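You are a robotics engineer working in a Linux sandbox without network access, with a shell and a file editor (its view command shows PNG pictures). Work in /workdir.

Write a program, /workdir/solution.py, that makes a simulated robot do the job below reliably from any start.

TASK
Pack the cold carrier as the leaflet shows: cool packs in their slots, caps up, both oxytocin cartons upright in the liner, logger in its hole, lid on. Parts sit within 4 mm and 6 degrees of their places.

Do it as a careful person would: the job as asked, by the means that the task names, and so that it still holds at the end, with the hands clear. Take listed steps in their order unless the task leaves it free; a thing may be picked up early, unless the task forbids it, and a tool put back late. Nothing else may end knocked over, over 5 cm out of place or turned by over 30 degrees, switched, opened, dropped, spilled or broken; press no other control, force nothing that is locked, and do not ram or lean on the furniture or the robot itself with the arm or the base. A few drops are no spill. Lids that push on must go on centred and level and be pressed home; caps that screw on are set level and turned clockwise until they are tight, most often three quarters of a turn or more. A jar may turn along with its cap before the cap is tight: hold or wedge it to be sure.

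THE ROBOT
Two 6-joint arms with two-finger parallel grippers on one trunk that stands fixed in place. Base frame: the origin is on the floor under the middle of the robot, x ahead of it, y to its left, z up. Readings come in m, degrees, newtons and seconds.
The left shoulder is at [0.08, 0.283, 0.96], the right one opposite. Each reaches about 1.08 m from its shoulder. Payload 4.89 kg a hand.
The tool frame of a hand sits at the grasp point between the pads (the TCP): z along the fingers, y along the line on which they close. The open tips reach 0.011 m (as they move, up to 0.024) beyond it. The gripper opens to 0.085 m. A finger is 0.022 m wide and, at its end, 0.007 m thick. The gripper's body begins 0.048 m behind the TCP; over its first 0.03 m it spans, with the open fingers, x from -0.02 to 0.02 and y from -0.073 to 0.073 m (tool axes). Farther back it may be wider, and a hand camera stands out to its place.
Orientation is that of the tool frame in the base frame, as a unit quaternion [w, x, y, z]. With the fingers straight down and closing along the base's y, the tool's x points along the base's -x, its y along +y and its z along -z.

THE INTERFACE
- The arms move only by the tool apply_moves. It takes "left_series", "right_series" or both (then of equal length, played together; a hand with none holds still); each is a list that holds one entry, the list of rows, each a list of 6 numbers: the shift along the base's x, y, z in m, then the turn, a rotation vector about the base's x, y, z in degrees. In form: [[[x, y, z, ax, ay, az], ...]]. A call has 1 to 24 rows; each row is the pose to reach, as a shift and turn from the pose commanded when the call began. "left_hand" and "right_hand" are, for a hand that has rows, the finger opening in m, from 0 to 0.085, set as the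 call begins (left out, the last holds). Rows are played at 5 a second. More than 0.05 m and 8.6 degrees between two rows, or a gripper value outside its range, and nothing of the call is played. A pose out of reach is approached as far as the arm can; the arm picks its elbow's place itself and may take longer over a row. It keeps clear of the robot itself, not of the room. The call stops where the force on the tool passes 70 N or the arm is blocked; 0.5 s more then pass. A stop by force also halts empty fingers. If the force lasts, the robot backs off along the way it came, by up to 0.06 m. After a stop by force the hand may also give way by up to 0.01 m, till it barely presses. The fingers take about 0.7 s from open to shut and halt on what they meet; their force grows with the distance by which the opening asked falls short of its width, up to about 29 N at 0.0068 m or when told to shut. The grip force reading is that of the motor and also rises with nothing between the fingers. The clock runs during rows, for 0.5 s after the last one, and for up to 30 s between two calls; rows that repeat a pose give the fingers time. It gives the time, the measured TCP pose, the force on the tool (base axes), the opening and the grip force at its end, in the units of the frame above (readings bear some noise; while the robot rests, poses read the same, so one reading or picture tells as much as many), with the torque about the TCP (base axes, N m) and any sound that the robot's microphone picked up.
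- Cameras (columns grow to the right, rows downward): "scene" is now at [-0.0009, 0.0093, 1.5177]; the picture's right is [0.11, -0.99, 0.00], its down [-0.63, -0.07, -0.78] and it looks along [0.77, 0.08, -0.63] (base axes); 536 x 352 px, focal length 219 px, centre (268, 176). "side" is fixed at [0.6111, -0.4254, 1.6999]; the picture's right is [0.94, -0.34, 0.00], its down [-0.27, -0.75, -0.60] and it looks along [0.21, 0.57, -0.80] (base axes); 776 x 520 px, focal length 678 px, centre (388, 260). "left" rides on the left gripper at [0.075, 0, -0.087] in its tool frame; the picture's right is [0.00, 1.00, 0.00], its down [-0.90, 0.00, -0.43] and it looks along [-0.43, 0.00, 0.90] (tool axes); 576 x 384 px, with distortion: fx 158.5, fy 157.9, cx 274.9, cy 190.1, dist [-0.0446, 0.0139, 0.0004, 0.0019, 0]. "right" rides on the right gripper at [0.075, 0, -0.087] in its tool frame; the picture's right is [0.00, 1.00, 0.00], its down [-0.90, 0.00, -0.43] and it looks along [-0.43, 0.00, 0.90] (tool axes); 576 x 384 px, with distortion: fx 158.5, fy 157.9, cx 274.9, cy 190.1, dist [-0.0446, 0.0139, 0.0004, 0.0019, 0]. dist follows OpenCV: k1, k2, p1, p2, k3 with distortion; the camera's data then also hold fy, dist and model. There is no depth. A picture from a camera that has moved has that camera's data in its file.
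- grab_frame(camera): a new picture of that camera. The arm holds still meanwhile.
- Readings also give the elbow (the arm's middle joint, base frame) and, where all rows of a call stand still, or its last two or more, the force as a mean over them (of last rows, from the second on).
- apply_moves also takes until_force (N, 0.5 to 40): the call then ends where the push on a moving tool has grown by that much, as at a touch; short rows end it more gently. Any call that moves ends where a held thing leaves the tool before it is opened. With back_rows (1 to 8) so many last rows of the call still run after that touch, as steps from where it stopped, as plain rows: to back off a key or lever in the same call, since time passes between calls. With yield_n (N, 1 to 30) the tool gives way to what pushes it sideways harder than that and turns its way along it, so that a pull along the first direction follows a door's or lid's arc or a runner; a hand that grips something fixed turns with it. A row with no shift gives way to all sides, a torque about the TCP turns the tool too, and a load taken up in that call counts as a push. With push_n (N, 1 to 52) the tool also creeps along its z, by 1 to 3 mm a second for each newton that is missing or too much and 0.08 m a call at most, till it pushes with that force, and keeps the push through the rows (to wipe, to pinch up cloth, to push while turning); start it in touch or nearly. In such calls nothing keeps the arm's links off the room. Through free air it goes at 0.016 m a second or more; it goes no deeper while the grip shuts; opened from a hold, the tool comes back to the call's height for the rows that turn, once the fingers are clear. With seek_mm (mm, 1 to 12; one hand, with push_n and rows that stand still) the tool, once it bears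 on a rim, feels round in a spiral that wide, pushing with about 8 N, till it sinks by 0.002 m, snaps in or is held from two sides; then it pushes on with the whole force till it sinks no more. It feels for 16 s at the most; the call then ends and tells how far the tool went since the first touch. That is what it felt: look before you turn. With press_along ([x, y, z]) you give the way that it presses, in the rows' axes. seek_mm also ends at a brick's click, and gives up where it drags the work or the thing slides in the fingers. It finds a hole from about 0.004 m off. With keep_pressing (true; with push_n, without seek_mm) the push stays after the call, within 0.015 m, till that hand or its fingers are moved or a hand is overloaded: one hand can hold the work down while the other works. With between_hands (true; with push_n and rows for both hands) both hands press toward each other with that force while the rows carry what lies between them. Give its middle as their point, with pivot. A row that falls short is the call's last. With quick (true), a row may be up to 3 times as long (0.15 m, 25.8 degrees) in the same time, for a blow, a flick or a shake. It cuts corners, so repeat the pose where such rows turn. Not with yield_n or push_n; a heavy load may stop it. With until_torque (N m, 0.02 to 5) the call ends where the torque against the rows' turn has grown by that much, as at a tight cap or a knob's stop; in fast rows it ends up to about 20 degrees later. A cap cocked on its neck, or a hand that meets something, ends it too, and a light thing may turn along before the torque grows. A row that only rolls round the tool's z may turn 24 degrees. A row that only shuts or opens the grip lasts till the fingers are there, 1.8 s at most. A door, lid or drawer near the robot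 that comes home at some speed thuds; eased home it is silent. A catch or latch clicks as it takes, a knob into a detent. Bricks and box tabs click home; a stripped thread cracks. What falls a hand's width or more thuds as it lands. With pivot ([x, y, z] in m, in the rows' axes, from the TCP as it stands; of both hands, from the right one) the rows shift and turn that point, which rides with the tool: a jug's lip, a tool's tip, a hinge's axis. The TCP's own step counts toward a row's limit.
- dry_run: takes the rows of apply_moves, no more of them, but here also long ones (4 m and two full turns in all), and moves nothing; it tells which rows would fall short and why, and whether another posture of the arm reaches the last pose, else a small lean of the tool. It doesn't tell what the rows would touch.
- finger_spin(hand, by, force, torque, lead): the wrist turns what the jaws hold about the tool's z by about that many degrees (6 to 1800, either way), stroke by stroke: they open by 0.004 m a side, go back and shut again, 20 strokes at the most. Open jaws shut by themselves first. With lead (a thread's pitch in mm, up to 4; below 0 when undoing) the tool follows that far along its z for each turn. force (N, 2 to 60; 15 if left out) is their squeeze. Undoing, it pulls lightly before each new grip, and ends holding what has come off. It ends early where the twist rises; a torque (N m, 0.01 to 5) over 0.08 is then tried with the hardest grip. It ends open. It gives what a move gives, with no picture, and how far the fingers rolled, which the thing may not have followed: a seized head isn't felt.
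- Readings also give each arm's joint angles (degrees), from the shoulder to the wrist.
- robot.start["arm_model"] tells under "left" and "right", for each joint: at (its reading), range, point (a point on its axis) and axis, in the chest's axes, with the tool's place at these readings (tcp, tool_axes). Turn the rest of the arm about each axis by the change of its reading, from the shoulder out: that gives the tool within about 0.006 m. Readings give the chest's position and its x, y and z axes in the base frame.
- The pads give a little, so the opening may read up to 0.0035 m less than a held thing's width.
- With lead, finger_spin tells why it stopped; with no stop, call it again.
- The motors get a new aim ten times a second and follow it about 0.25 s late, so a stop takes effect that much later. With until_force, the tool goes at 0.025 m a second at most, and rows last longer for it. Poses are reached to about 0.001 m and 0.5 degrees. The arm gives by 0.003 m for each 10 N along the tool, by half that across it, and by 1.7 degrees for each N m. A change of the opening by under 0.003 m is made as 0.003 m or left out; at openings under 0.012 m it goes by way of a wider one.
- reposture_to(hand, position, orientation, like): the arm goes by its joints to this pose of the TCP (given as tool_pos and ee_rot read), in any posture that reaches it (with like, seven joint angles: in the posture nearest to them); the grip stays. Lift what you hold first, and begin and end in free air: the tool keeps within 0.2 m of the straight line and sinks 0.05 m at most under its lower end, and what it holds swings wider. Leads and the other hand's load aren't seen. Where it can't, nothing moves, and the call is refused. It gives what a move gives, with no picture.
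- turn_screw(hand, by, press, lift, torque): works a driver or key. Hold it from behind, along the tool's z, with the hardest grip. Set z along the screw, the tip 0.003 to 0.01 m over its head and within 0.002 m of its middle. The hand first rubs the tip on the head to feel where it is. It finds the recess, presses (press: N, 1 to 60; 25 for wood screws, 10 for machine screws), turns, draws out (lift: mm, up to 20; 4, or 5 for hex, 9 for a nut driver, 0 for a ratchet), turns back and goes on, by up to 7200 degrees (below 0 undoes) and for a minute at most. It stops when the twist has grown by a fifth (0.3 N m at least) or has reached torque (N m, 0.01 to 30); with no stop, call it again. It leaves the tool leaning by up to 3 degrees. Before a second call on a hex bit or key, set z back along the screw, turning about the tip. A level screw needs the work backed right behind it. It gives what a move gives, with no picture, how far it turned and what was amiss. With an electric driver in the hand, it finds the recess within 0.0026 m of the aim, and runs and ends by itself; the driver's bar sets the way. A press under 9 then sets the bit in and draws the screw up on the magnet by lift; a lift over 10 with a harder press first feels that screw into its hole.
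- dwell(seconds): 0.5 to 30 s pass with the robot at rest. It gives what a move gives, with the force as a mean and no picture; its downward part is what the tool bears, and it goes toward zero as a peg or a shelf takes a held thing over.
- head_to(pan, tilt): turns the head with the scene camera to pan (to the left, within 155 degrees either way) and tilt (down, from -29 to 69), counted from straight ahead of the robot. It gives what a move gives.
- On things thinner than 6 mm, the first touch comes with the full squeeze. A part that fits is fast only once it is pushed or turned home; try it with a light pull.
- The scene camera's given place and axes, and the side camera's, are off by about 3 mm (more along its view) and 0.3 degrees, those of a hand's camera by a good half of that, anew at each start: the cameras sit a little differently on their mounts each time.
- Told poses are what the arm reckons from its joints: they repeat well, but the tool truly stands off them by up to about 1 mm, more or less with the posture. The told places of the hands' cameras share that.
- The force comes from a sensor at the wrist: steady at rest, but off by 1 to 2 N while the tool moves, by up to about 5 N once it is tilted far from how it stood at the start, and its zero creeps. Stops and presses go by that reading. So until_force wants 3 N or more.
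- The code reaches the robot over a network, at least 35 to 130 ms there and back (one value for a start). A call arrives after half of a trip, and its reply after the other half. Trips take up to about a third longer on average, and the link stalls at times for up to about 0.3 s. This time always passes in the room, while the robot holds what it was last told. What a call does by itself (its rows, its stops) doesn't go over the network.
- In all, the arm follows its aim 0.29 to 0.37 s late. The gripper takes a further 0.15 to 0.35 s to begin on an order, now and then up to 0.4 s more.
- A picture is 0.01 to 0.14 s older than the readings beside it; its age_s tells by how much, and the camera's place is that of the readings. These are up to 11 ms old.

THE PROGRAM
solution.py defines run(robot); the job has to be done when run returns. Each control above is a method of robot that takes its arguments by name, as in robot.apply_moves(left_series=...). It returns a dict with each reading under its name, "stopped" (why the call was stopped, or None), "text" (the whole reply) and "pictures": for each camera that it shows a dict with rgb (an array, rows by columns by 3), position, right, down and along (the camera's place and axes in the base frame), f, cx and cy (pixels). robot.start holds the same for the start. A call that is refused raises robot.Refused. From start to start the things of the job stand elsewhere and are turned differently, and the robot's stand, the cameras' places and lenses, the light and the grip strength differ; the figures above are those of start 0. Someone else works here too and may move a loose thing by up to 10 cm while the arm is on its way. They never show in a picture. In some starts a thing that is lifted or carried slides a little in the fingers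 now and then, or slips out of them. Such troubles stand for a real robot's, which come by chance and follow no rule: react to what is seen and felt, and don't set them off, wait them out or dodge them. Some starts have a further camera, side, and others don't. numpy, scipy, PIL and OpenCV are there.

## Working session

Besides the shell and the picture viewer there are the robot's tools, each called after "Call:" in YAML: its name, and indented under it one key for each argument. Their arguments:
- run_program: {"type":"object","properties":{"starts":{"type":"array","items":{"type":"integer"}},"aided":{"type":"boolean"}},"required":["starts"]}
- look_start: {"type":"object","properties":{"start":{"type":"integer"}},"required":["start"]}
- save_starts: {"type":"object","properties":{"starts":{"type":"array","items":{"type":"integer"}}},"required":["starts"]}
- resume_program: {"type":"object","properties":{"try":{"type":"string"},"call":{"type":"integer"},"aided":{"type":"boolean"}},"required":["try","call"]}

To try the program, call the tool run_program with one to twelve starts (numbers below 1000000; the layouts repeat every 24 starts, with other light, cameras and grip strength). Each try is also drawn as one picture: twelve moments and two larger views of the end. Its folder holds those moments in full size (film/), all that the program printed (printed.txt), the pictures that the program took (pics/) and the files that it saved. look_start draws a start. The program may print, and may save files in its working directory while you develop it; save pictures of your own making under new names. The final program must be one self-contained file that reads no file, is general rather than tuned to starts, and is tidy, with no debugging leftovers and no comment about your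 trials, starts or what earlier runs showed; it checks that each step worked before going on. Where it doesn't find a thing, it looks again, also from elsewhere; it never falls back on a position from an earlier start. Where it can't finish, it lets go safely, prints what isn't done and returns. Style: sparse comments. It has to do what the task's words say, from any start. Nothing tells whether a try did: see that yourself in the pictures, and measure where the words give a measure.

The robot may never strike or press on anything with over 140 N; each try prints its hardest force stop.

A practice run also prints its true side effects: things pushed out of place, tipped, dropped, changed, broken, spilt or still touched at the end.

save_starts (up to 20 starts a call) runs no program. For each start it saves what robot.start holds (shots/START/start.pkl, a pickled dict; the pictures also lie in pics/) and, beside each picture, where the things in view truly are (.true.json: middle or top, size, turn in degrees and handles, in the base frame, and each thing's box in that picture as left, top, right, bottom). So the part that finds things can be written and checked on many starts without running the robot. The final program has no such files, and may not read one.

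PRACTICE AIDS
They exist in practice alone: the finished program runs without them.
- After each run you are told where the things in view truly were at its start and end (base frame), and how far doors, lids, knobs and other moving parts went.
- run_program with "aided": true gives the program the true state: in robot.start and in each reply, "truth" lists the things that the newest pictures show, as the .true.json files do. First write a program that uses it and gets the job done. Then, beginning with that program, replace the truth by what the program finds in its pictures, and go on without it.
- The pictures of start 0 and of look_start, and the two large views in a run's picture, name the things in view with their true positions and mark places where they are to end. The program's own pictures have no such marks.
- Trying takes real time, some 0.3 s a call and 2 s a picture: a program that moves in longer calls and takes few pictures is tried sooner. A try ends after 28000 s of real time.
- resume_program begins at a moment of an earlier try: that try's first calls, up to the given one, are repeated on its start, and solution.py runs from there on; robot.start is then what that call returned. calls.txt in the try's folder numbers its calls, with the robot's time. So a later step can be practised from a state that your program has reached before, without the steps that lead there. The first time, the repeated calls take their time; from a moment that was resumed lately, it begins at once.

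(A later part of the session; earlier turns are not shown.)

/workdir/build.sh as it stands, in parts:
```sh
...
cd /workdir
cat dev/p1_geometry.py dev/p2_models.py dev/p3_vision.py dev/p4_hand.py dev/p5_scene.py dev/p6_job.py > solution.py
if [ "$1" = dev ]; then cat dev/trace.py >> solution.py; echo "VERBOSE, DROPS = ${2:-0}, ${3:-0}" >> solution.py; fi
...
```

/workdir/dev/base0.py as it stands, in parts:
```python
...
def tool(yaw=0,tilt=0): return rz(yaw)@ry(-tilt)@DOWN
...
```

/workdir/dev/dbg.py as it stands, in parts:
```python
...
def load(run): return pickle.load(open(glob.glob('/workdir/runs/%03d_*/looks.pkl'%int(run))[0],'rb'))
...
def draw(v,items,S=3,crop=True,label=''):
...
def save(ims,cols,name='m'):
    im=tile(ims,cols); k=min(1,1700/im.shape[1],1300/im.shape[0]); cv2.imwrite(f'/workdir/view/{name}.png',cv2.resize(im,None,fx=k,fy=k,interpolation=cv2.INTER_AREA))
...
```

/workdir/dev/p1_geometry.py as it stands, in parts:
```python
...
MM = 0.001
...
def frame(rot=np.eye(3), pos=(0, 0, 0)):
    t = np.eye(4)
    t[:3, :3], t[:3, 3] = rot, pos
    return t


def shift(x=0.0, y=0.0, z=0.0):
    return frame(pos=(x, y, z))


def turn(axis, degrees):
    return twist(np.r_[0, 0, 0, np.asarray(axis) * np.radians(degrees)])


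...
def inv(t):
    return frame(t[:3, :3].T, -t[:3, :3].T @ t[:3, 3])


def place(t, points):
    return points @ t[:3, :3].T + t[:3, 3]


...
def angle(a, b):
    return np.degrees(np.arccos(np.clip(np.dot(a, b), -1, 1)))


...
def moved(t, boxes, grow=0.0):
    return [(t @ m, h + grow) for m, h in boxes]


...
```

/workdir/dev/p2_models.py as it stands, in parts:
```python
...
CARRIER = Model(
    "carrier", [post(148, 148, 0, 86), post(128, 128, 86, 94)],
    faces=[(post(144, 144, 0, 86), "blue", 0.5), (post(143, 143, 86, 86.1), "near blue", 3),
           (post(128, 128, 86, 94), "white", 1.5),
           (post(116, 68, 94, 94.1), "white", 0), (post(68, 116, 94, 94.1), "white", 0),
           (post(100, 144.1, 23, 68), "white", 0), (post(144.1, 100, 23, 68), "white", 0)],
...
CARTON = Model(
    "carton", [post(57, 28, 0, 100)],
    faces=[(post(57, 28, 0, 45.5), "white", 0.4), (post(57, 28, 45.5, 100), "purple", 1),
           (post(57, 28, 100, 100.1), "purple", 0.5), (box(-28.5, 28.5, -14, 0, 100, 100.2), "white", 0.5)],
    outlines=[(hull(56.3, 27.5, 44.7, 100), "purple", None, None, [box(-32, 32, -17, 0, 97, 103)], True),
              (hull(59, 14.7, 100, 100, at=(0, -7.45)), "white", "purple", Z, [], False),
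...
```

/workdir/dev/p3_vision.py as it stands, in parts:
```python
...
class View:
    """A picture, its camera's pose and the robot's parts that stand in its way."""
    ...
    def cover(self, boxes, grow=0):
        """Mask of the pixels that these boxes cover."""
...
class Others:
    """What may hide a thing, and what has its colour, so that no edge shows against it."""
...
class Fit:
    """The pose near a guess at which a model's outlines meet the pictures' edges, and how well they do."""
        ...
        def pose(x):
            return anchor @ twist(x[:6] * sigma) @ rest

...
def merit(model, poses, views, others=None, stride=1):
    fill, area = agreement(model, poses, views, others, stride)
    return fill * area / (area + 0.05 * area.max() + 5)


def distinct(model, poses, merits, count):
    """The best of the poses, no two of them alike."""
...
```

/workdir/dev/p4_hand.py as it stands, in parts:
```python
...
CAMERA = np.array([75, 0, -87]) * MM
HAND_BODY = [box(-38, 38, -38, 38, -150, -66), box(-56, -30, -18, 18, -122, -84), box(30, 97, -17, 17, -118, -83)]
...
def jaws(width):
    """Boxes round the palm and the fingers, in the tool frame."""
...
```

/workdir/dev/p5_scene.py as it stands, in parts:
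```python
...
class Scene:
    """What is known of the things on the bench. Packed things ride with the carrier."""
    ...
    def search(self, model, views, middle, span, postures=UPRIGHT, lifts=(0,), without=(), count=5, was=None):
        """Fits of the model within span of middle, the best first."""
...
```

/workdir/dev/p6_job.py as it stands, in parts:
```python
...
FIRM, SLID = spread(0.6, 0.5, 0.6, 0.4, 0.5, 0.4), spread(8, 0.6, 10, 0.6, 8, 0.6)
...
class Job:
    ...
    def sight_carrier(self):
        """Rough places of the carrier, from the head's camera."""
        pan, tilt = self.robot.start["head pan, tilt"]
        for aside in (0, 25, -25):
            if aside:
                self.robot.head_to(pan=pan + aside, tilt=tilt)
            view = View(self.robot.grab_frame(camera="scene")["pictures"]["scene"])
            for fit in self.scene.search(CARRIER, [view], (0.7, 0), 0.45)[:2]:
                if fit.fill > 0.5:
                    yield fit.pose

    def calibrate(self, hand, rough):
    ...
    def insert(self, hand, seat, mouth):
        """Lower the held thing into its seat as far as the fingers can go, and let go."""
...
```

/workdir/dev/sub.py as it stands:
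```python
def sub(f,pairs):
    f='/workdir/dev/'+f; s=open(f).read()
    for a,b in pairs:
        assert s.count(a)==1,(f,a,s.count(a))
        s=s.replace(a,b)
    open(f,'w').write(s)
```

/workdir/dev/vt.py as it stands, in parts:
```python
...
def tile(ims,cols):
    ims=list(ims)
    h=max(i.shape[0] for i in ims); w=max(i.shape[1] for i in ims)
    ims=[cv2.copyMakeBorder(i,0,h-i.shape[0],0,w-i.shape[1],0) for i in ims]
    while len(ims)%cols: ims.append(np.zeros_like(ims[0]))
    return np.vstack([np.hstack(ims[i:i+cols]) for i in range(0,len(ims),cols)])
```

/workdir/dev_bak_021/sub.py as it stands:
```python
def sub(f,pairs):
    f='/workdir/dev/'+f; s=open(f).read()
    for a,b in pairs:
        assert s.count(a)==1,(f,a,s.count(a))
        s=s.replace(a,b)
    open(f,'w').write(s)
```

Call:
save_starts:
  starts: [1020,1021,1022,1023,1024,1025,1026,1027,1028,1029,1030,1031,1032,1033,1034,1035,1036,1037,1038,1039]

```text
shots/1020: start.pkl, pics/000_scene.true.json, pics/000_right.true.json, pics/000_left.true.json, pics/000_side.true.json
shots/1021: start.pkl, pics/000_scene.true.json, pics/000_right.true.json, pics/000_left.true.json, pics/000_side.true.json
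shots/1022: start.pkl, pics/000_scene.true.json, pics/000_right.true.json, pics/000_left.true.json, pics/000_side.true.json
shots/1023: start.pkl, pics/000_scene.true.json, pics/000_right.true.json, pics/000_left.true.json, pics/000_side.true.json
shots/1024: start.pkl, pics/000_scene.true.json, pics/000_right.true.json, pics/000_left.true.json, pics/000_side.true.json
shots/1025: start.pkl, pics/000_scene.true.json, pics/000_right.true.json, pics/000_left.true.json, pics/000_side.true.json
shots/1026: start.pkl, pics/000_scene.true.json, pics/000_right.true.json, pics/000_left.true.json, pics/000_side.true.json
shots/1027: start.pkl, pics/000_scene.true.json, pics/000_right.true.json, pics/000_left.true.json, pics/000_side.true.json
shots/1028: start.pkl, pics/000_scene.true.json, pics/000_right.true.json, pics/000_left.true.json, pics/000_side.true.json
shots/1029: start.pkl, pics/000_scene.true.json, pics/000_right.true.json, pics/000_left.true.json, pics/000_side.true.json
shots/1030: start.pkl, pics/000_scene.true.json, pics/000_right.true.json, pics/000_left.true.json, pics/000_side.true.json
shots/1031: start.pkl, pics/000_scene.true.json, pics/000_right.true.json, pics/000_left.true.json, pics/000_side.true.json
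shots/1032: start.pkl, pics/000_scene.true.json, pics/000_right.true.json, pics/000_left.true.json, pics/000_side.true.json
shots/1033: start.pkl, pics/000_scene.true.json, pics/000_right.true.json, pics/000_left.true.json, pics/000_side.true.json
shots/1034: start.pkl, pics/000_scene.true.json, pics/000_right.true.json, pics/000_left.true.json, pics/000_side.true.json
shots/1035: start.pkl, pics/000_scene.true.json, pics/000_right.true.json, pics/000_left.true.json, pics/000_side.true.json
shots/1036: start.pkl, pics/000_scene.true.json, pics/000_right.true.json, pics/000_left.true.json, pics/000_side.true.json
shots/1037: start.pkl, pics/000_scene.true.json, pics/000_right.true.json, pics/000_left.true.json, pics/000_side.true.json
shots/1038: start.pkl, pics/000_scene.true.json, pics/000_right.true.json, pics/000_left.true.json, pics/000_side.true.json
shots/1039: start.pkl, pics/000_scene.true.json, pics/000_right.true.json, pics/000_left.true.json, pics/000_side.true.json
```

Call:
save_starts:
  starts: [1040,1041,1042,1043,1044,1045,1046,1047,1048,1049,1050,1051,1052,1053,1054,1055,1056,1057,1058,1059]

```text
shots/1040: start.pkl, pics/000_scene.true.json, pics/000_right.true.json, pics/000_left.true.json, pics/000_side.true.json
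shots/1041: start.pkl, pics/000_scene.true.json, pics/000_right.true.json, pics/000_left.true.json, pics/000_side.true.json
shots/1042: start.pkl, pics/000_scene.true.json, pics/000_right.true.json, pics/000_left.true.json, pics/000_side.true.json
shots/1043: start.pkl, pics/000_scene.true.json, pics/000_right.true.json, pics/000_left.true.json, pics/000_side.true.json
shots/1044: start.pkl, pics/000_scene.true.json, pics/000_right.true.json, pics/000_left.true.json, pics/000_side.true.json
shots/1045: start.pkl, pics/000_scene.true.json, pics/000_right.true.json, pics/000_left.true.json, pics/000_side.true.json
shots/1046: start.pkl, pics/000_scene.true.json, pics/000_right.true.json, pics/000_left.true.json, pics/000_side.true.json
shots/1047: start.pkl, pics/000_scene.true.json, pics/000_right.true.json, pics/000_left.true.json, pics/000_side.true.json
shots/1048: start.pkl, pics/000_scene.true.json, pics/000_right.true.json, pics/000_left.true.json, pics/000_side.true.json
shots/1049: start.pkl, pics/000_scene.true.json, pics/000_right.true.json, pics/000_left.true.json, pics/000_side.true.json
shots/1050: start.pkl, pics/000_scene.true.json, pics/000_right.true.json, pics/000_left.true.json, pics/000_side.true.json
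shots/1051: start.pkl, pics/000_scene.true.json, pics/000_right.true.json, pics/000_left.true.json, pics/000_side.true.json
shots/1052: start.pkl, pics/000_scene.true.json, pics/000_right.true.json, pics/000_left.true.json, pics/000_side.true.json
shots/1053: start.pkl, pics/000_scene.true.json, pics/000_right.true.json, pics/000_left.true.json, pics/000_side.true.json
shots/1054: start.pkl, pics/000_scene.true.json, pics/000_right.true.json, pics/000_left.true.json, pics/000_side.true.json
shots/1055: start.pkl, pics/000_scene.true.json, pics/000_right.true.json, pics/000_left.true.json, pics/000_side.true.json
shots/1056: start.pkl, pics/000_scene.true.json, pics/000_right.true.json, pics/000_left.true.json, pics/000_side.true.json
shots/1057: start.pkl, pics/000_scene.true.json, pics/000_right.true.json, pics/000_left.true.json, pics/000_side.true.json
shots/1058: start.pkl, pics/000_scene.true.json, pics/000_right.true.json, pics/000_left.true.json, pics/000_side.true.json
shots/1059: start.pkl, pics/000_scene.true.json, pics/000_right.true.json, pics/000_left.true.json, pics/000_side.true.json
```

```bash
cd /workdir && python - <<'E'
import sys; sys.path.insert(0,'/workdir/dev')
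from sub import sub
sub('p6_job.py',[("""            for fit in self.scene.search(CARRIER, [view], (0.7, 0), 0.45)[:2]:
                if fit.fill > 0.5:
                    yield fit.pose
""","""            tiles = itertools.product(np.linspace(0.35, 1.05, 6), np.linspace(-0.42, 0.42, 7))
            fits = [fit for tile in tiles for fit in self.scene.search(CARRIER, [view], tile, 0.07, count=2)[:1]]
            for fit in sorted(fits, key=lambda f: -f.rank)[:2]:
                if fit.fill > 0.5:
                    yield fit.pose
""")])
E
cat > dev/tsight.py <<'E'
exec(open('/workdir/dev/dbg.py').read())
from PIL import Image
def pic(f):
    d=json.load(open(f[:-4]+'.json')); d['rgb']=np.array(Image.open(f).convert('RGB')); return d
lay={}
for s in range(24):
    for f in glob.glob('/workdir/shots/%d/pics/*.true.json'%s):
        j=json.load(open(f)); j=j if isinstance(j,list) else j.get('things',j)
        for t in j:
            if t['name']=='cold carrier': lay[s]=np.array(t['centre'])
import re
n=0
for pat in sys.argv[1:]:
  for f in sorted(glob.glob('/workdir/%s/pics/*_scene.png'%pat)):
    if f.endswith('000_scene.png') and 'runs' in f: continue
    s=int(re.findall(r'(\d+)/pics',f)[0]); v=View(pic(f)); t0=time.time(); sc=Scene(0.85); n+=1
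    tiles = itertools.product(np.linspace(0.35, 1.05, 6), np.linspace(-0.42, 0.42, 7))
    fits = sorted([fit for tile in tiles for fit in sc.search(CARRIER, [v], tile, 0.07, count=2)[:1]],key=lambda f:-f.rank)
    off=[np.linalg.norm((place(x.pose,CARRIER.middle)-lay[s%24])[:2]) for x in fits]
    wrong=max([x.rank for x,o in zip(fits,off) if o>0.04],default=0)
    if off[0]>0.03 or wrong>0.7*fits[0].rank or n%20==0: print(f[9:],'%.1fs'%(time.time()-t0),[(np.round((place(x.pose,CARRIER.middle)-lay[s%24])[:2]*1e3).tolist(),'%.2f/%.2f r%.2f'%(x.fill,x.support,x.rank)) for x in fits[:3]],flush=True)
print(n,'pictures')
E
(python dev/tsight.py 'runs/01[2-9]*' 'runs/02*' > /tmp/s1.txt 2>&1 &  python dev/tsight.py 'shots/*' > /tmp/s2.txt 2>&1; wait); cat /tmp/s1.txt /tmp/s2.txt | cut -c1-220
```

```text
runs/014_start16/pics/003_scene.png 3.1s [([-5.0, 1.0], '0.87/0.76 r0.40'), ([-5.0, 1.0], '0.87/0.76 r0.40'), ([-77.0, 6.0], '0.71/0.39 r0.13')]
runs/015_start22/pics/080_scene.png 3.4s [([7.0, 3.0], '0.86/0.95 r0.56'), ([7.0, 3.0], '0.86/0.95 r0.56'), ([188.0, -150.0], '0.62/0.52 r0.16')]
runs/018_start30/pics/003_scene.png 3.4s [([6.0, 8.0], '0.90/1.00 r0.54'), ([6.0, 9.0], '0.90/0.85 r0.49'), ([250.0, -193.0], '0.75/0.45 r0.15')]
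runs/021_start46/pics/003_scene.png 2.9s [([9.0, 8.0], '0.85/0.90 r0.53'), ([9.0, 8.0], '0.85/0.90 r0.53'), ([196.0, -144.0], '0.70/0.43 r0.17')]
runs/023_start58/pics/067_scene.png 3.3s [([12.0, -4.0], '0.92/0.99 r0.70'), ([12.0, -4.0], '0.92/0.99 r0.70'), ([94.0, 1.0], '0.61/0.49 r0.17')]
102 pictures
shots/1016/pics/000_scene.png 3.1s [([6.0, 5.0], '0.81/0.78 r0.38'), ([6.0, 4.0], '0.81/0.78 r0.38'), ([-68.0, 1.0], '0.66/0.38 r0.11')]
shots/1036/pics/000_scene.png 2.8s [([3.0, 3.0], '0.94/0.84 r0.50'), ([3.0, 3.0], '0.94/0.84 r0.50'), ([-73.0, 1.0], '0.67/0.37 r0.13')]
shots/1056/pics/000_scene.png 3.2s [([12.0, 2.0], '0.91/0.87 r0.49'), ([13.0, 2.0], '0.91/0.85 r0.48'), ([212.0, -156.0], '0.62/0.42 r0.13')]
shots/5/pics/000_scene.png 3.4s [([7.0, 3.0], '0.95/0.98 r0.62'), ([7.0, 3.0], '0.95/0.98 r0.62'), ([194.0, -142.0], '0.76/0.47 r0.17')]
84 pictures
```

```bash
cd /workdir && cat > dev/seq.py <<'E'
import sys,glob,cv2,numpy as np,os
sys.path.insert(0,'/workdir/dev')
from vt import tile
d,a,b=sys.argv[1],int(sys.argv[2]),int(sys.argv[3]); cols=int(sys.argv[4]) if len(sys.argv)>4 else 4
ims=[]
for f in sorted(glob.glob('/workdir/runs/%s/pics/*.png'%d)):
    n=os.path.basename(f)
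    if a<=int(n.split('_')[0])<=b and ('left' in n or 'right' in n):
        im=cv2.imread(f); h,w=im.shape[:2]; im=cv2.resize(im[:int(h*.85),int(w*.15):int(w*.85)],(400,325)); cv2.putText(im,n[:-4],(3,16),0,.6,(255,0,255),2); ims.append(im)
im=tile(ims,cols); k=min(1,1700/im.shape[1],1700/im.shape[0]); cv2.imwrite('/workdir/view/m.png',cv2.resize(im,None,fx=k,fy=k,interpolation=cv2.INTER_AREA))
E
python dev/seq.py 022_start59 170 200; sed -n 170,200p runs/022_start59/calls.txt | tr '\n' ';'
```

```text
170 352.7 s apply_moves;171 354.4 s apply_moves;172 354.5 s grab_frame;173 358.7 s apply_moves;174 362.2 s apply_moves;175 362.3 s grab_frame;176 363.7 s apply_moves;177 368.5 s apply_moves;178 368.5 s grab_frame;179 370.8 s apply_moves;180 373.0 s apply_moves;181 375.1 s apply_moves;182 376.4 s apply_moves;183 378.4 s apply_moves;184 378.5 s grab_frame;185 382.1 s apply_moves;186 382.1 s grab_frame;187 386.7 s apply_moves;188 388.4 s apply_moves;189 388.5 s grab_frame;190 395.8 s apply_moves;191 395.9 s grab_frame;192 397.4 s apply_moves;193 401.9 s apply_moves;194 402.0 s grab_frame;195 404.0 s apply_moves;196 406.6 s apply_moves;197 409.1 s apply_moves;198 409.2 s grab_frame;199 410.6 s apply_moves;200 413.3 s apply_moves;
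```

View /workdir/view/m.png

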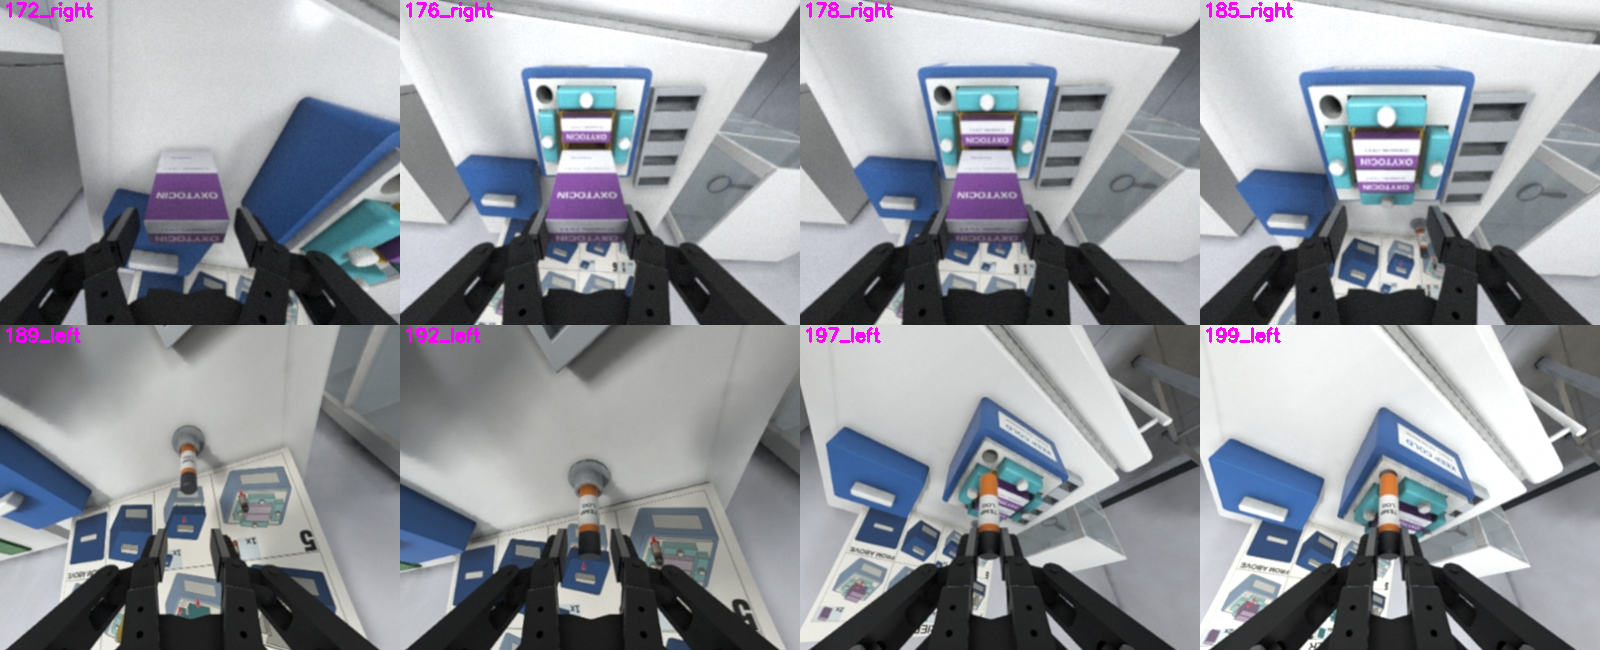

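```bash
cd /workdir && python dev/seq.py 022_start59 205 260
```

```text
(no output)
```

View /workdir/view/m.png

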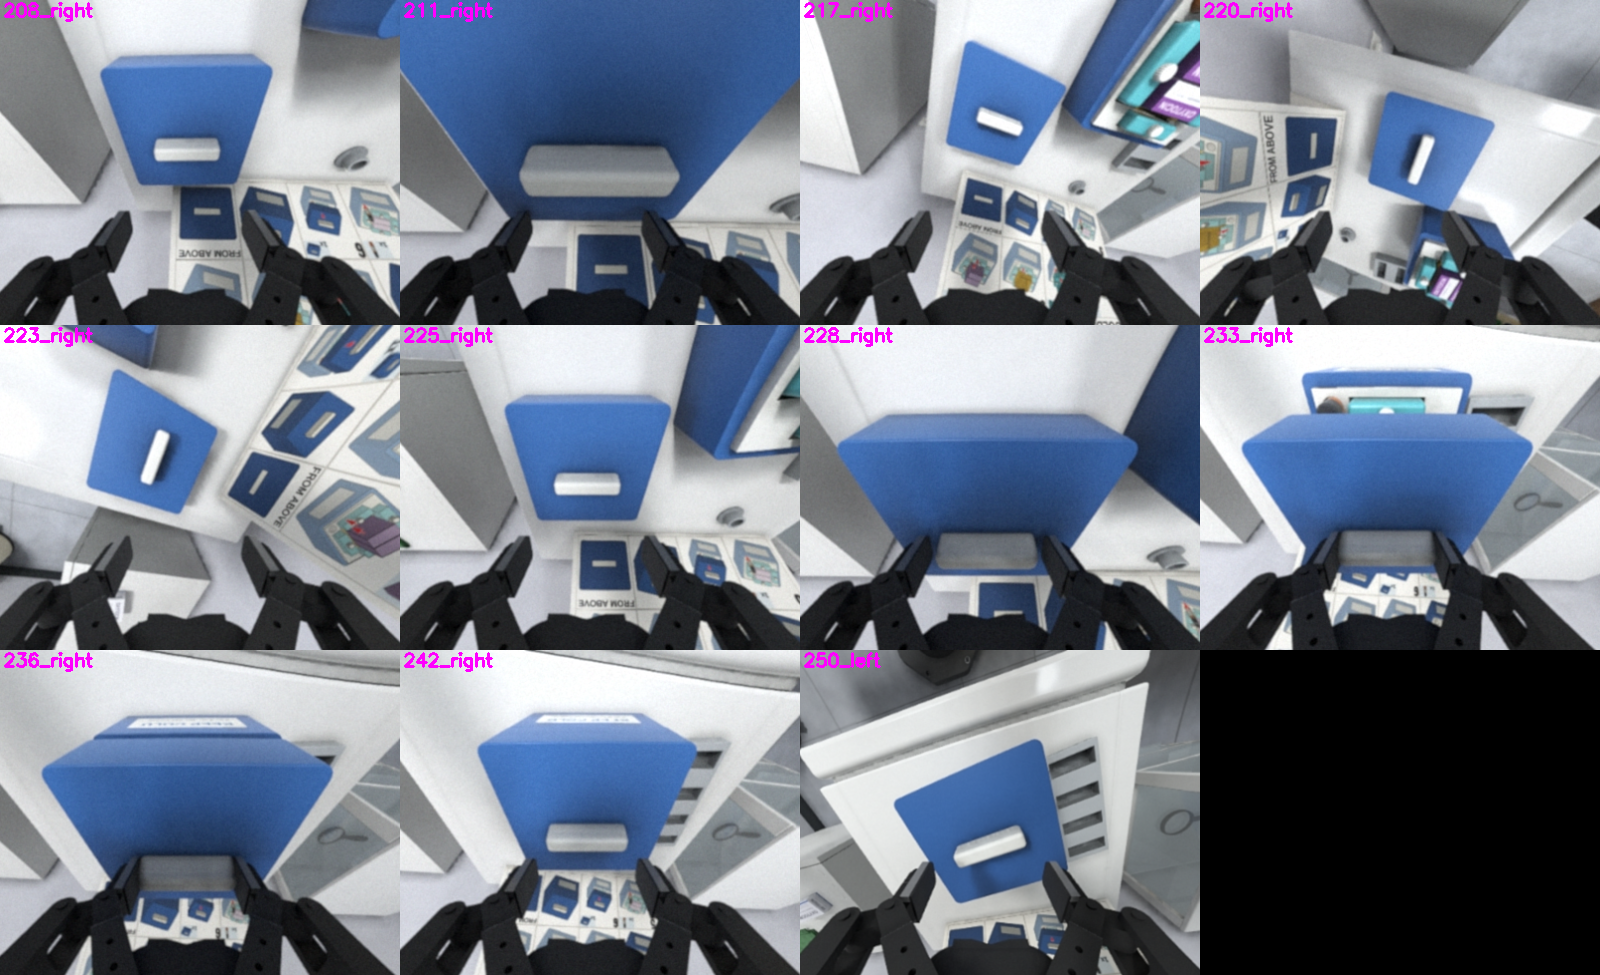

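```bash
cd /workdir && python dev/seq.py 022_start61 160 300 6
```

```text
(no output)
```

View /workdir/view/m.png

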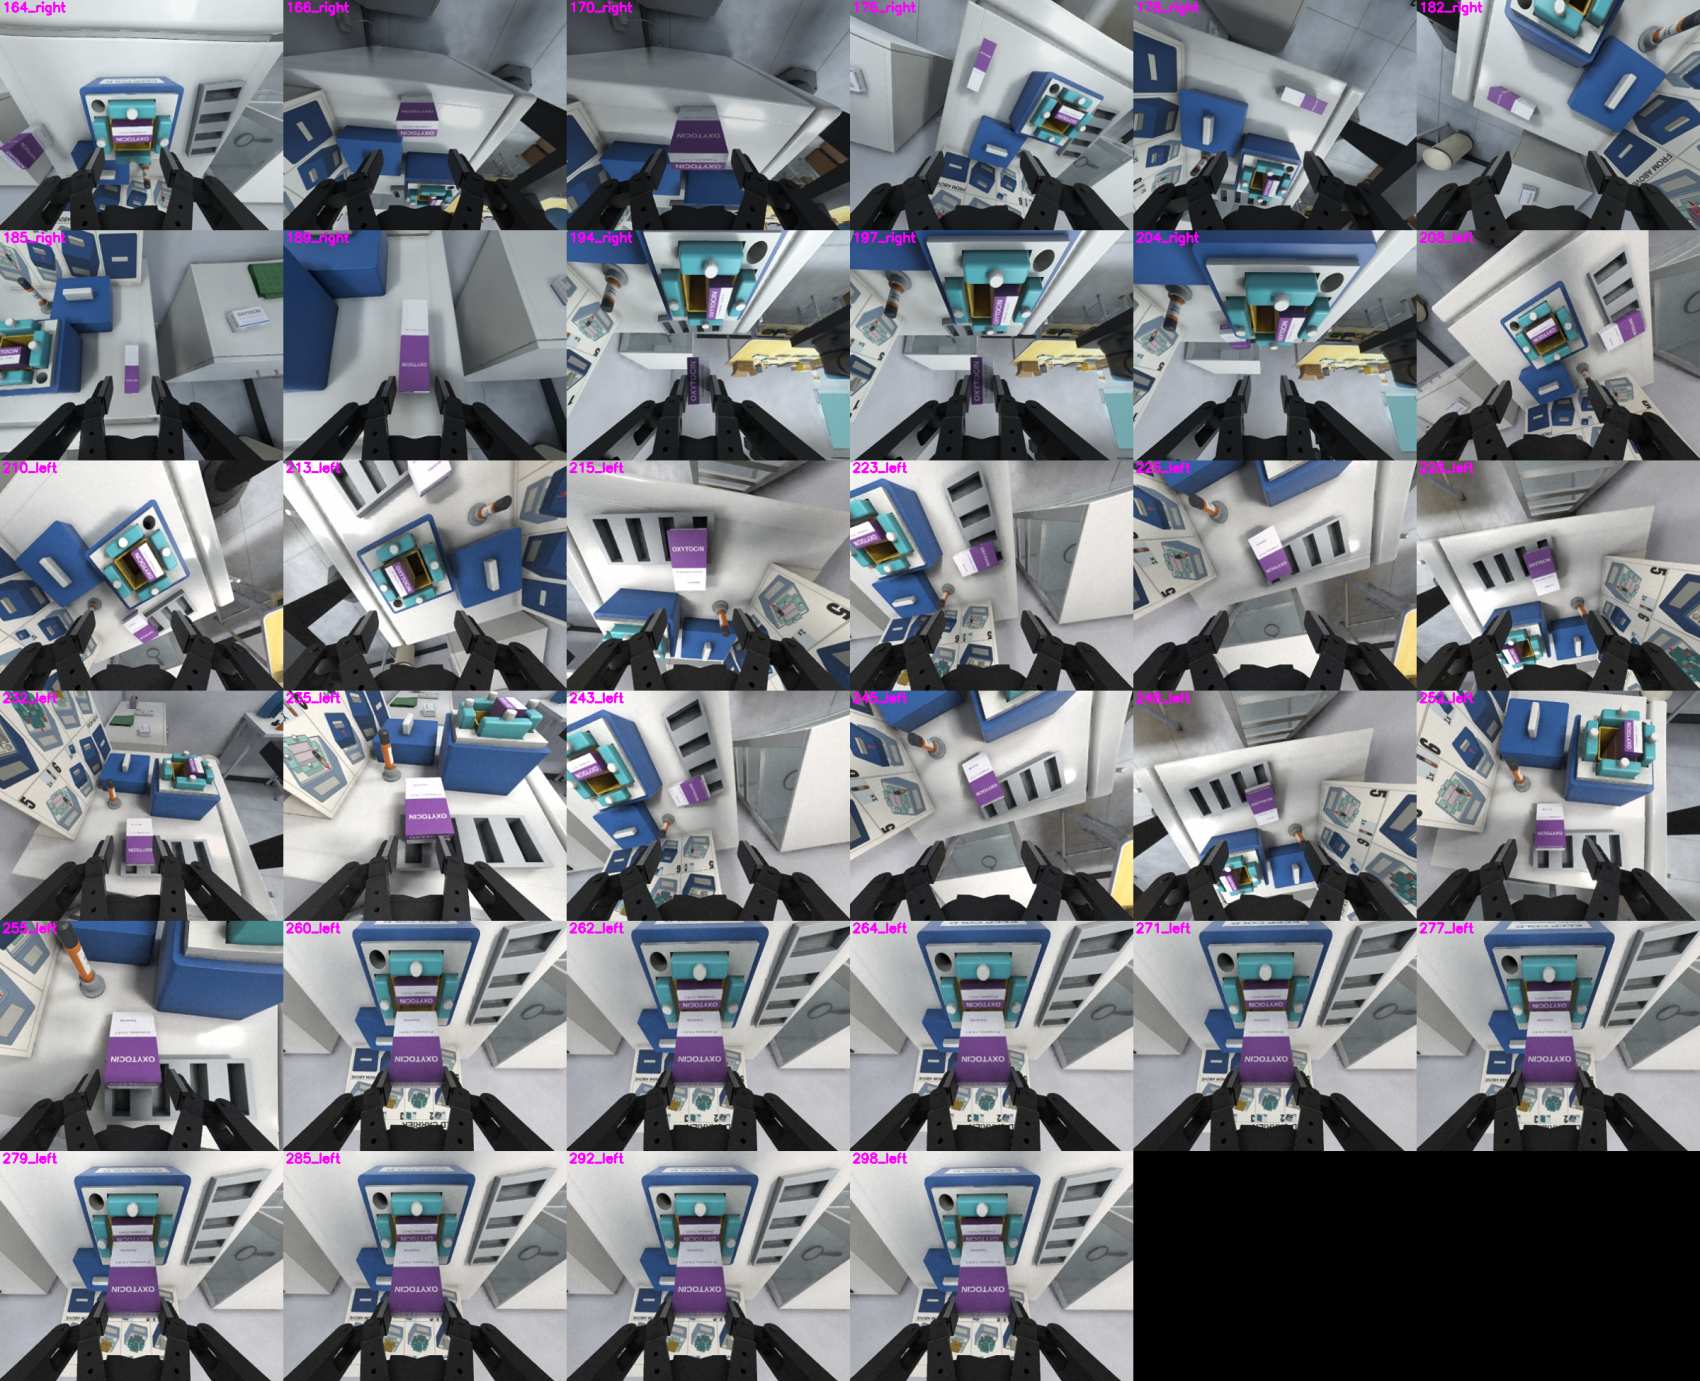

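```bash
cd /workdir && cat > /tmp/b.py <<'E'
import sys; sys.argv=['x']
exec(open('/workdir/dev/dbg.py').read())
from PIL import Image
def pic(n):
    f=glob.glob('/workdir/runs/022_start61/pics/%d_*.png'%n)[0]
    d=json.load(open(f[:-4]+'.json')); d['rgb']=np.array(Image.open(f).convert('RGB')); return d
CAM=frame(np.array([[0,1,0],[-.9,0,-.43],[-.43,0,.9]]).T/np.array([1,np.hypot(.9,.43),np.hypot(.9,.43)]),CAMERA)
ims=[]
for n,w in ((189,.046),(194,.028),(197,.028),(255,.075),(264,.057),(298,.057)):
    v=View(pic(n)); tool=v.pose@inv(CAM); v.blind=v.cover(moved(tool,jaws(w)+HAND_BODY[:1]),2)
    print(n,tool[:3,3]*1e3,tool[:3,2],tool[:3,0])
    best=[]
    if n in (189,194,197): base=[turn(Z,a) for a in (0,180)]
    else: base=[turn(Z,a) for a in (90,270)]
    poses=[tool@shift(x*MM,0,z*MM)@turn(Y,a)@turn(Y,180)@b@shift(z=-0.1) for x in range(-30,31,4) for z in range(-20,31,4) for a in range(-130,131,5) for b in base]
    g=distinct(CARTON,np.array(poses),merit(CARTON,poses,[v]),8)
    fits=sorted([Fit(CARTON,p,[v],Others(),SLID,tool) for p in g],key=lambda f:-f.fill*f.evidence)
    for f in fits[:3]:
        r=inv(tool)@f.pose; print('   top at',place(r,0.1*Z)*1e3,'axis',np.degrees(np.arctan2(-r[0,2],-r[2,2])).round(),'world tilt %.0f'%angle(f.pose[:3,2],Z),'fill %.2f sup %.2f n %d ev %.0f'%(f.fill,f.support,f.edges,f.evidence),f.good, f.pose[:3,3]*1e3)
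    ims.append(draw(v,[(CARTON,fits[0].pose,Others())],4,label=str(n)))
save(ims,3)
E
python /tmp/b.py
```

```text
189 [ 690.28 -152.63  888.74] [ 0.65 -0.02 -0.76] [ 0.76 -0.02  0.65]
   top at [ -0.96   0.69 -19.06] axis 108.0 world tilt 148 fill 1.00 sup 0.24 n 16 ev 22 False [ 729.97 -155.53  987.51]
   top at [24.86  0.67  3.86] axis 127.0 world tilt 168 fill 0.84 sup 0.00 n 0 ev 4 False [ 732.82 -155.57  999.64]
   top at [ 25.06   0.08 -12.31] axis 125.0 world tilt 165 fill 0.97 sup 0.00 n 0 ev 3 False [ 726.93 -153.85 1011.03]
194 [ 783.02   38.36 1086.42] [-0.03  0.76 -0.65] [ 0.03 -0.65 -0.76]
   top at [-15.11   0.29 -20.59] axis 113.0 world tilt 63 fill 0.83 sup 0.16 n 6 ev 15 False [ 786.73  -56.82 1066.59]
   top at [30.69 -0.48 -4.16] axis 124.0 world tilt 75 fill 0.72 sup 0.07 n 10 ev 12 False [ 789.44  -81.08 1039.52]
   top at [13.   -0.1   7.37] axis 129.0 world tilt 80 fill 0.88 sup 0.01 n 1 ev 7 False [ 787.69  -62.81 1053.96]
197 [ 785.01   37.39 1073.7 ] [-0.03  0.76 -0.64] [ 0.02 -0.64 -0.76]
   top at [-13.82  -0.62 -19.31] axis 117.0 world tilt 68 fill 0.83 sup 0.17 n 7 ev 15 False [ 790.02  -60.73 1058.45]
   top at [17.76  0.01  4.25] axis 126.0 world tilt 76 fill 0.97 sup 0.02 n 2 ev 7 False [ 787.89  -67.94 1033.71]
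   top at [7.75 0.23 2.06] axis 132.0 world tilt 82 fill 0.87 sup 0.00 n 0 ev 8 False [ 787.87  -65.12 1053.29]
255 [862.91 235.76 909.17] [ 0.08 -0.52 -0.85] [ 0.12 -0.84  0.53]
   top at [ 7.35  0.11 14.64] axis 133.0 world tilt 164 fill 0.91 sup 0.07 n 8 ev 6 False [867.35 194.8  996.8 ]
   top at [ -0.68  -0.04 -19.28] axis 129.0 world tilt 161 fill 0.18 sup 0.15 n 14 ev 10 False [ 865.07  213.27 1019.51]
   top at [29.35 -0.29 23.09] axis 131.0 world tilt 163 fill 0.65 sup 0.02 n 2 ev 3 False [ 871.93  169.97 1000.56]
264 [ 778.42   47.64 1075.64] [ 0.56  0.01 -0.83] [-0.83 -0.02 -0.56]
   top at [10.14  0.16 14.74] axis 132.0 world tilt 97 fill 0.79 sup 0.21 n 25 ev 31 False [ 679.19   45.86 1070.73]
   top at [18.32 -0.21 -3.68] axis 130.0 world tilt 96 fill 0.81 sup 0.00 n 0 ev 21 False [ 661.77   43.7  1078.49]
   top at [-2.    0.02  1.63] axis 131.0 world tilt 97 fill 0.81 sup 0.02 n 2 ev 13 False [ 681.76   45.01 1087.57]
298 [ 780.97   48.79 1077.11] [ 0.46  0.01 -0.89] [-0.89 -0.02 -0.46]
   top at [30.02 -0.21 -1.9 ] axis 127.0 world tilt 100 fill 0.74 sup 0.10 n 17 ev 70 False [ 654.99   44.85 1082.24]
   top at [12.9  -0.06 11.45] axis 135.0 world tilt 108 fill 0.85 sup 0.20 n 25 ev 27 False [ 679.73   45.31 1091.91]
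   top at [ -1.7   -0.02 -19.91] axis 130.0 world tilt 102 fill 1.00 sup 0.00 n 0 ev 10 False [ 675.67   46.38 1117.01]
```

View /workdir/view/m.png

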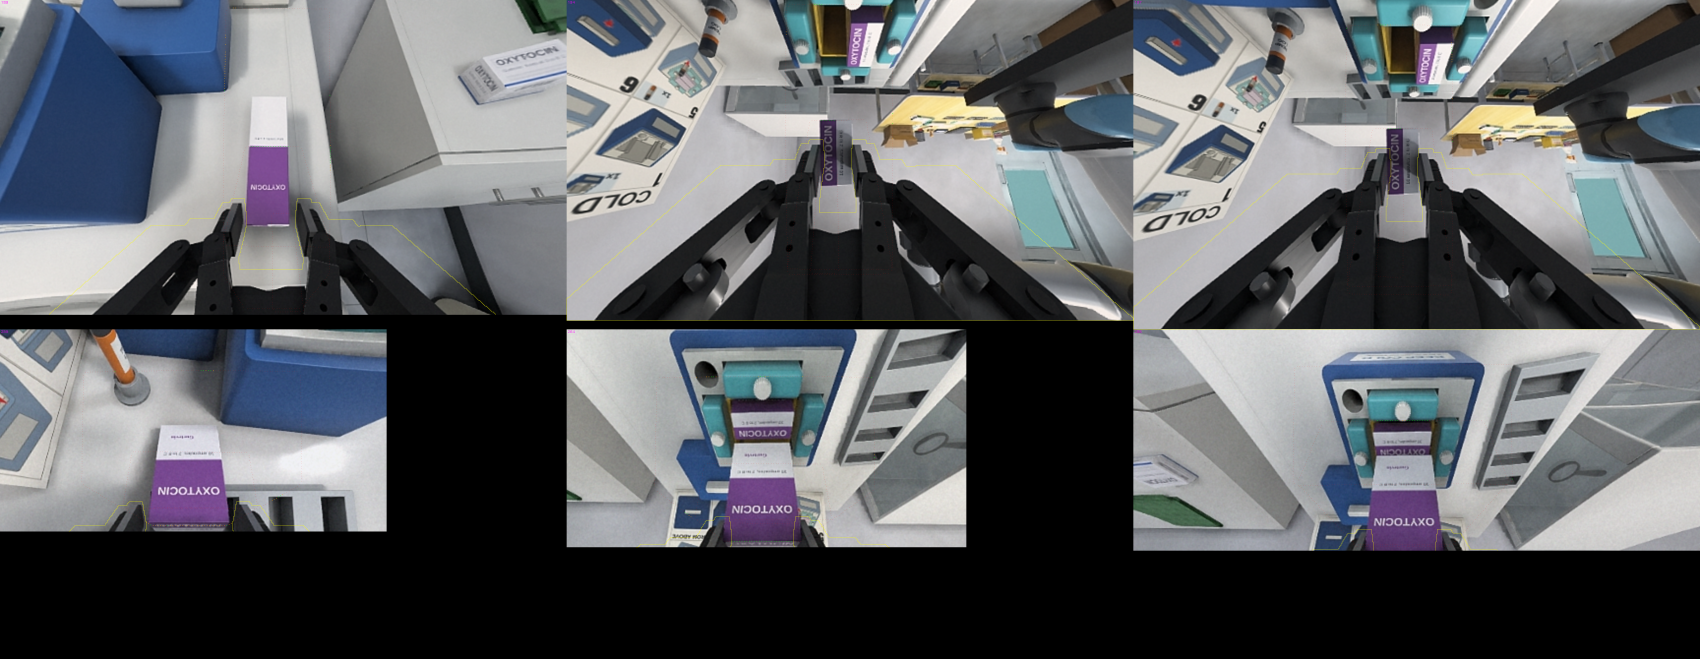

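```bash
cd /workdir && sed -i 's/range(-130,131,5)/range(-76,77,4)/; s/range(-30,31,4)/range(-24,25,4)/' /tmp/b.py && python /tmp/b.py
```

```text
189 [ 690.28 -152.63  888.74] [ 0.65 -0.02 -0.76] [ 0.76 -0.02  0.65]
   top at [-6.76 -2.15 12.18] axis 50.0 world tilt 90 fill 1.00 sup 1.00 n 71 ev 67 True [ 793.04 -153.75  875.92]
   top at [-6.61 -1.9  11.47] axis 49.0 world tilt 90 fill 1.00 sup 1.00 n 69 ev 66 True [ 792.68 -154.04  875.08]
   top at [-6.69 -2.19 11.76] axis 50.0 world tilt 90 fill 1.00 sup 1.00 n 69 ev 65 True [ 792.82 -153.75  875.37]
194 [ 783.02   38.36 1086.42] [-0.03  0.76 -0.65] [ 0.03 -0.65 -0.76]
   top at [ 0.81 -0.97 23.67] axis -25.0 world tilt 75 fill 0.90 sup 1.00 n 18 ev 35 True [ 778.75  152.14 1043.88]
   top at [ 0.7  -0.97 23.85] axis -25.0 world tilt 75 fill 0.90 sup 1.00 n 17 ev 34 True [ 779.13  152.46 1044.18]
   top at [ 7.58 -0.84 15.06] axis -49.0 world tilt 99 fill 0.87 sup 0.93 n 13 ev 30 True [ 778.78  143.63 1085.93]
197 [ 785.01   37.39 1073.7 ] [-0.03  0.76 -0.64] [ 0.02 -0.64 -0.76]
   top at [ 0.77 -1.01 23.83] axis -26.0 world tilt 76 fill 0.91 sup 1.00 n 18 ev 36 True [ 782.12  151.94 1032.93]
   top at [ 0.87 -1.01 23.66] axis -26.0 world tilt 75 fill 0.91 sup 1.00 n 18 ev 36 True [ 781.72  151.67 1032.7 ]
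   top at [ 7.57 -0.86 15.16] axis -49.0 world tilt 99 fill 0.87 sup 0.93 n 13 ev 30 True [ 781.68  142.78 1073.96]
255 [862.91 235.76 909.17] [ 0.08 -0.52 -0.85] [ 0.12 -0.84  0.53]
   top at [-5.48 -0.33  5.96] axis 35.0 world tilt 67 fill 0.95 sup 1.00 n 72 ev 82 True [876.89 146.49 861.79]
   top at [-5.68 -0.32  5.85] axis 36.0 world tilt 67 fill 0.95 sup 1.00 n 66 ev 81 True [876.92 146.39 862.55]
   top at [-5.62 -0.31  5.75] axis 35.0 world tilt 67 fill 0.95 sup 1.00 n 66 ev 81 True [876.9  146.44 862.53]
264 [ 778.42   47.64 1075.64] [ 0.56  0.01 -0.83] [-0.83 -0.02 -0.56]
   top at [-6.38 -0.22  7.79] axis 36.0 world tilt 2 fill 0.96 sup 1.00 n 48 ev 83 True [784.66  47.26 972.85]
   top at [-5.99 -0.18  7.14] axis 36.0 world tilt 2 fill 0.96 sup 1.00 n 49 ev 82 True [784.53  47.45 973.15]
   top at [-6.36 -0.13  7.74] axis 36.0 world tilt 2 fill 0.96 sup 0.98 n 49 ev 82 True [784.66  47.1  972.88]
298 [ 780.97   48.79 1077.11] [ 0.46  0.01 -0.89] [-0.89 -0.02 -0.46]
   top at [-6.68 -0.19  8.33] axis 37.0 world tilt 10 fill 0.96 sup 1.00 n 50 ev 86 True [774.21  48.17 974.17]
   top at [-6.94 -0.14  8.71] axis 37.0 world tilt 10 fill 0.96 sup 1.00 n 49 ev 86 True [774.28  48.   974.  ]
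   top at [-6.79 -0.21  8.47] axis 37.0 world tilt 10 fill 0.96 sup 1.00 n 49 ev 85 True [774.17  48.25 974.12]
```

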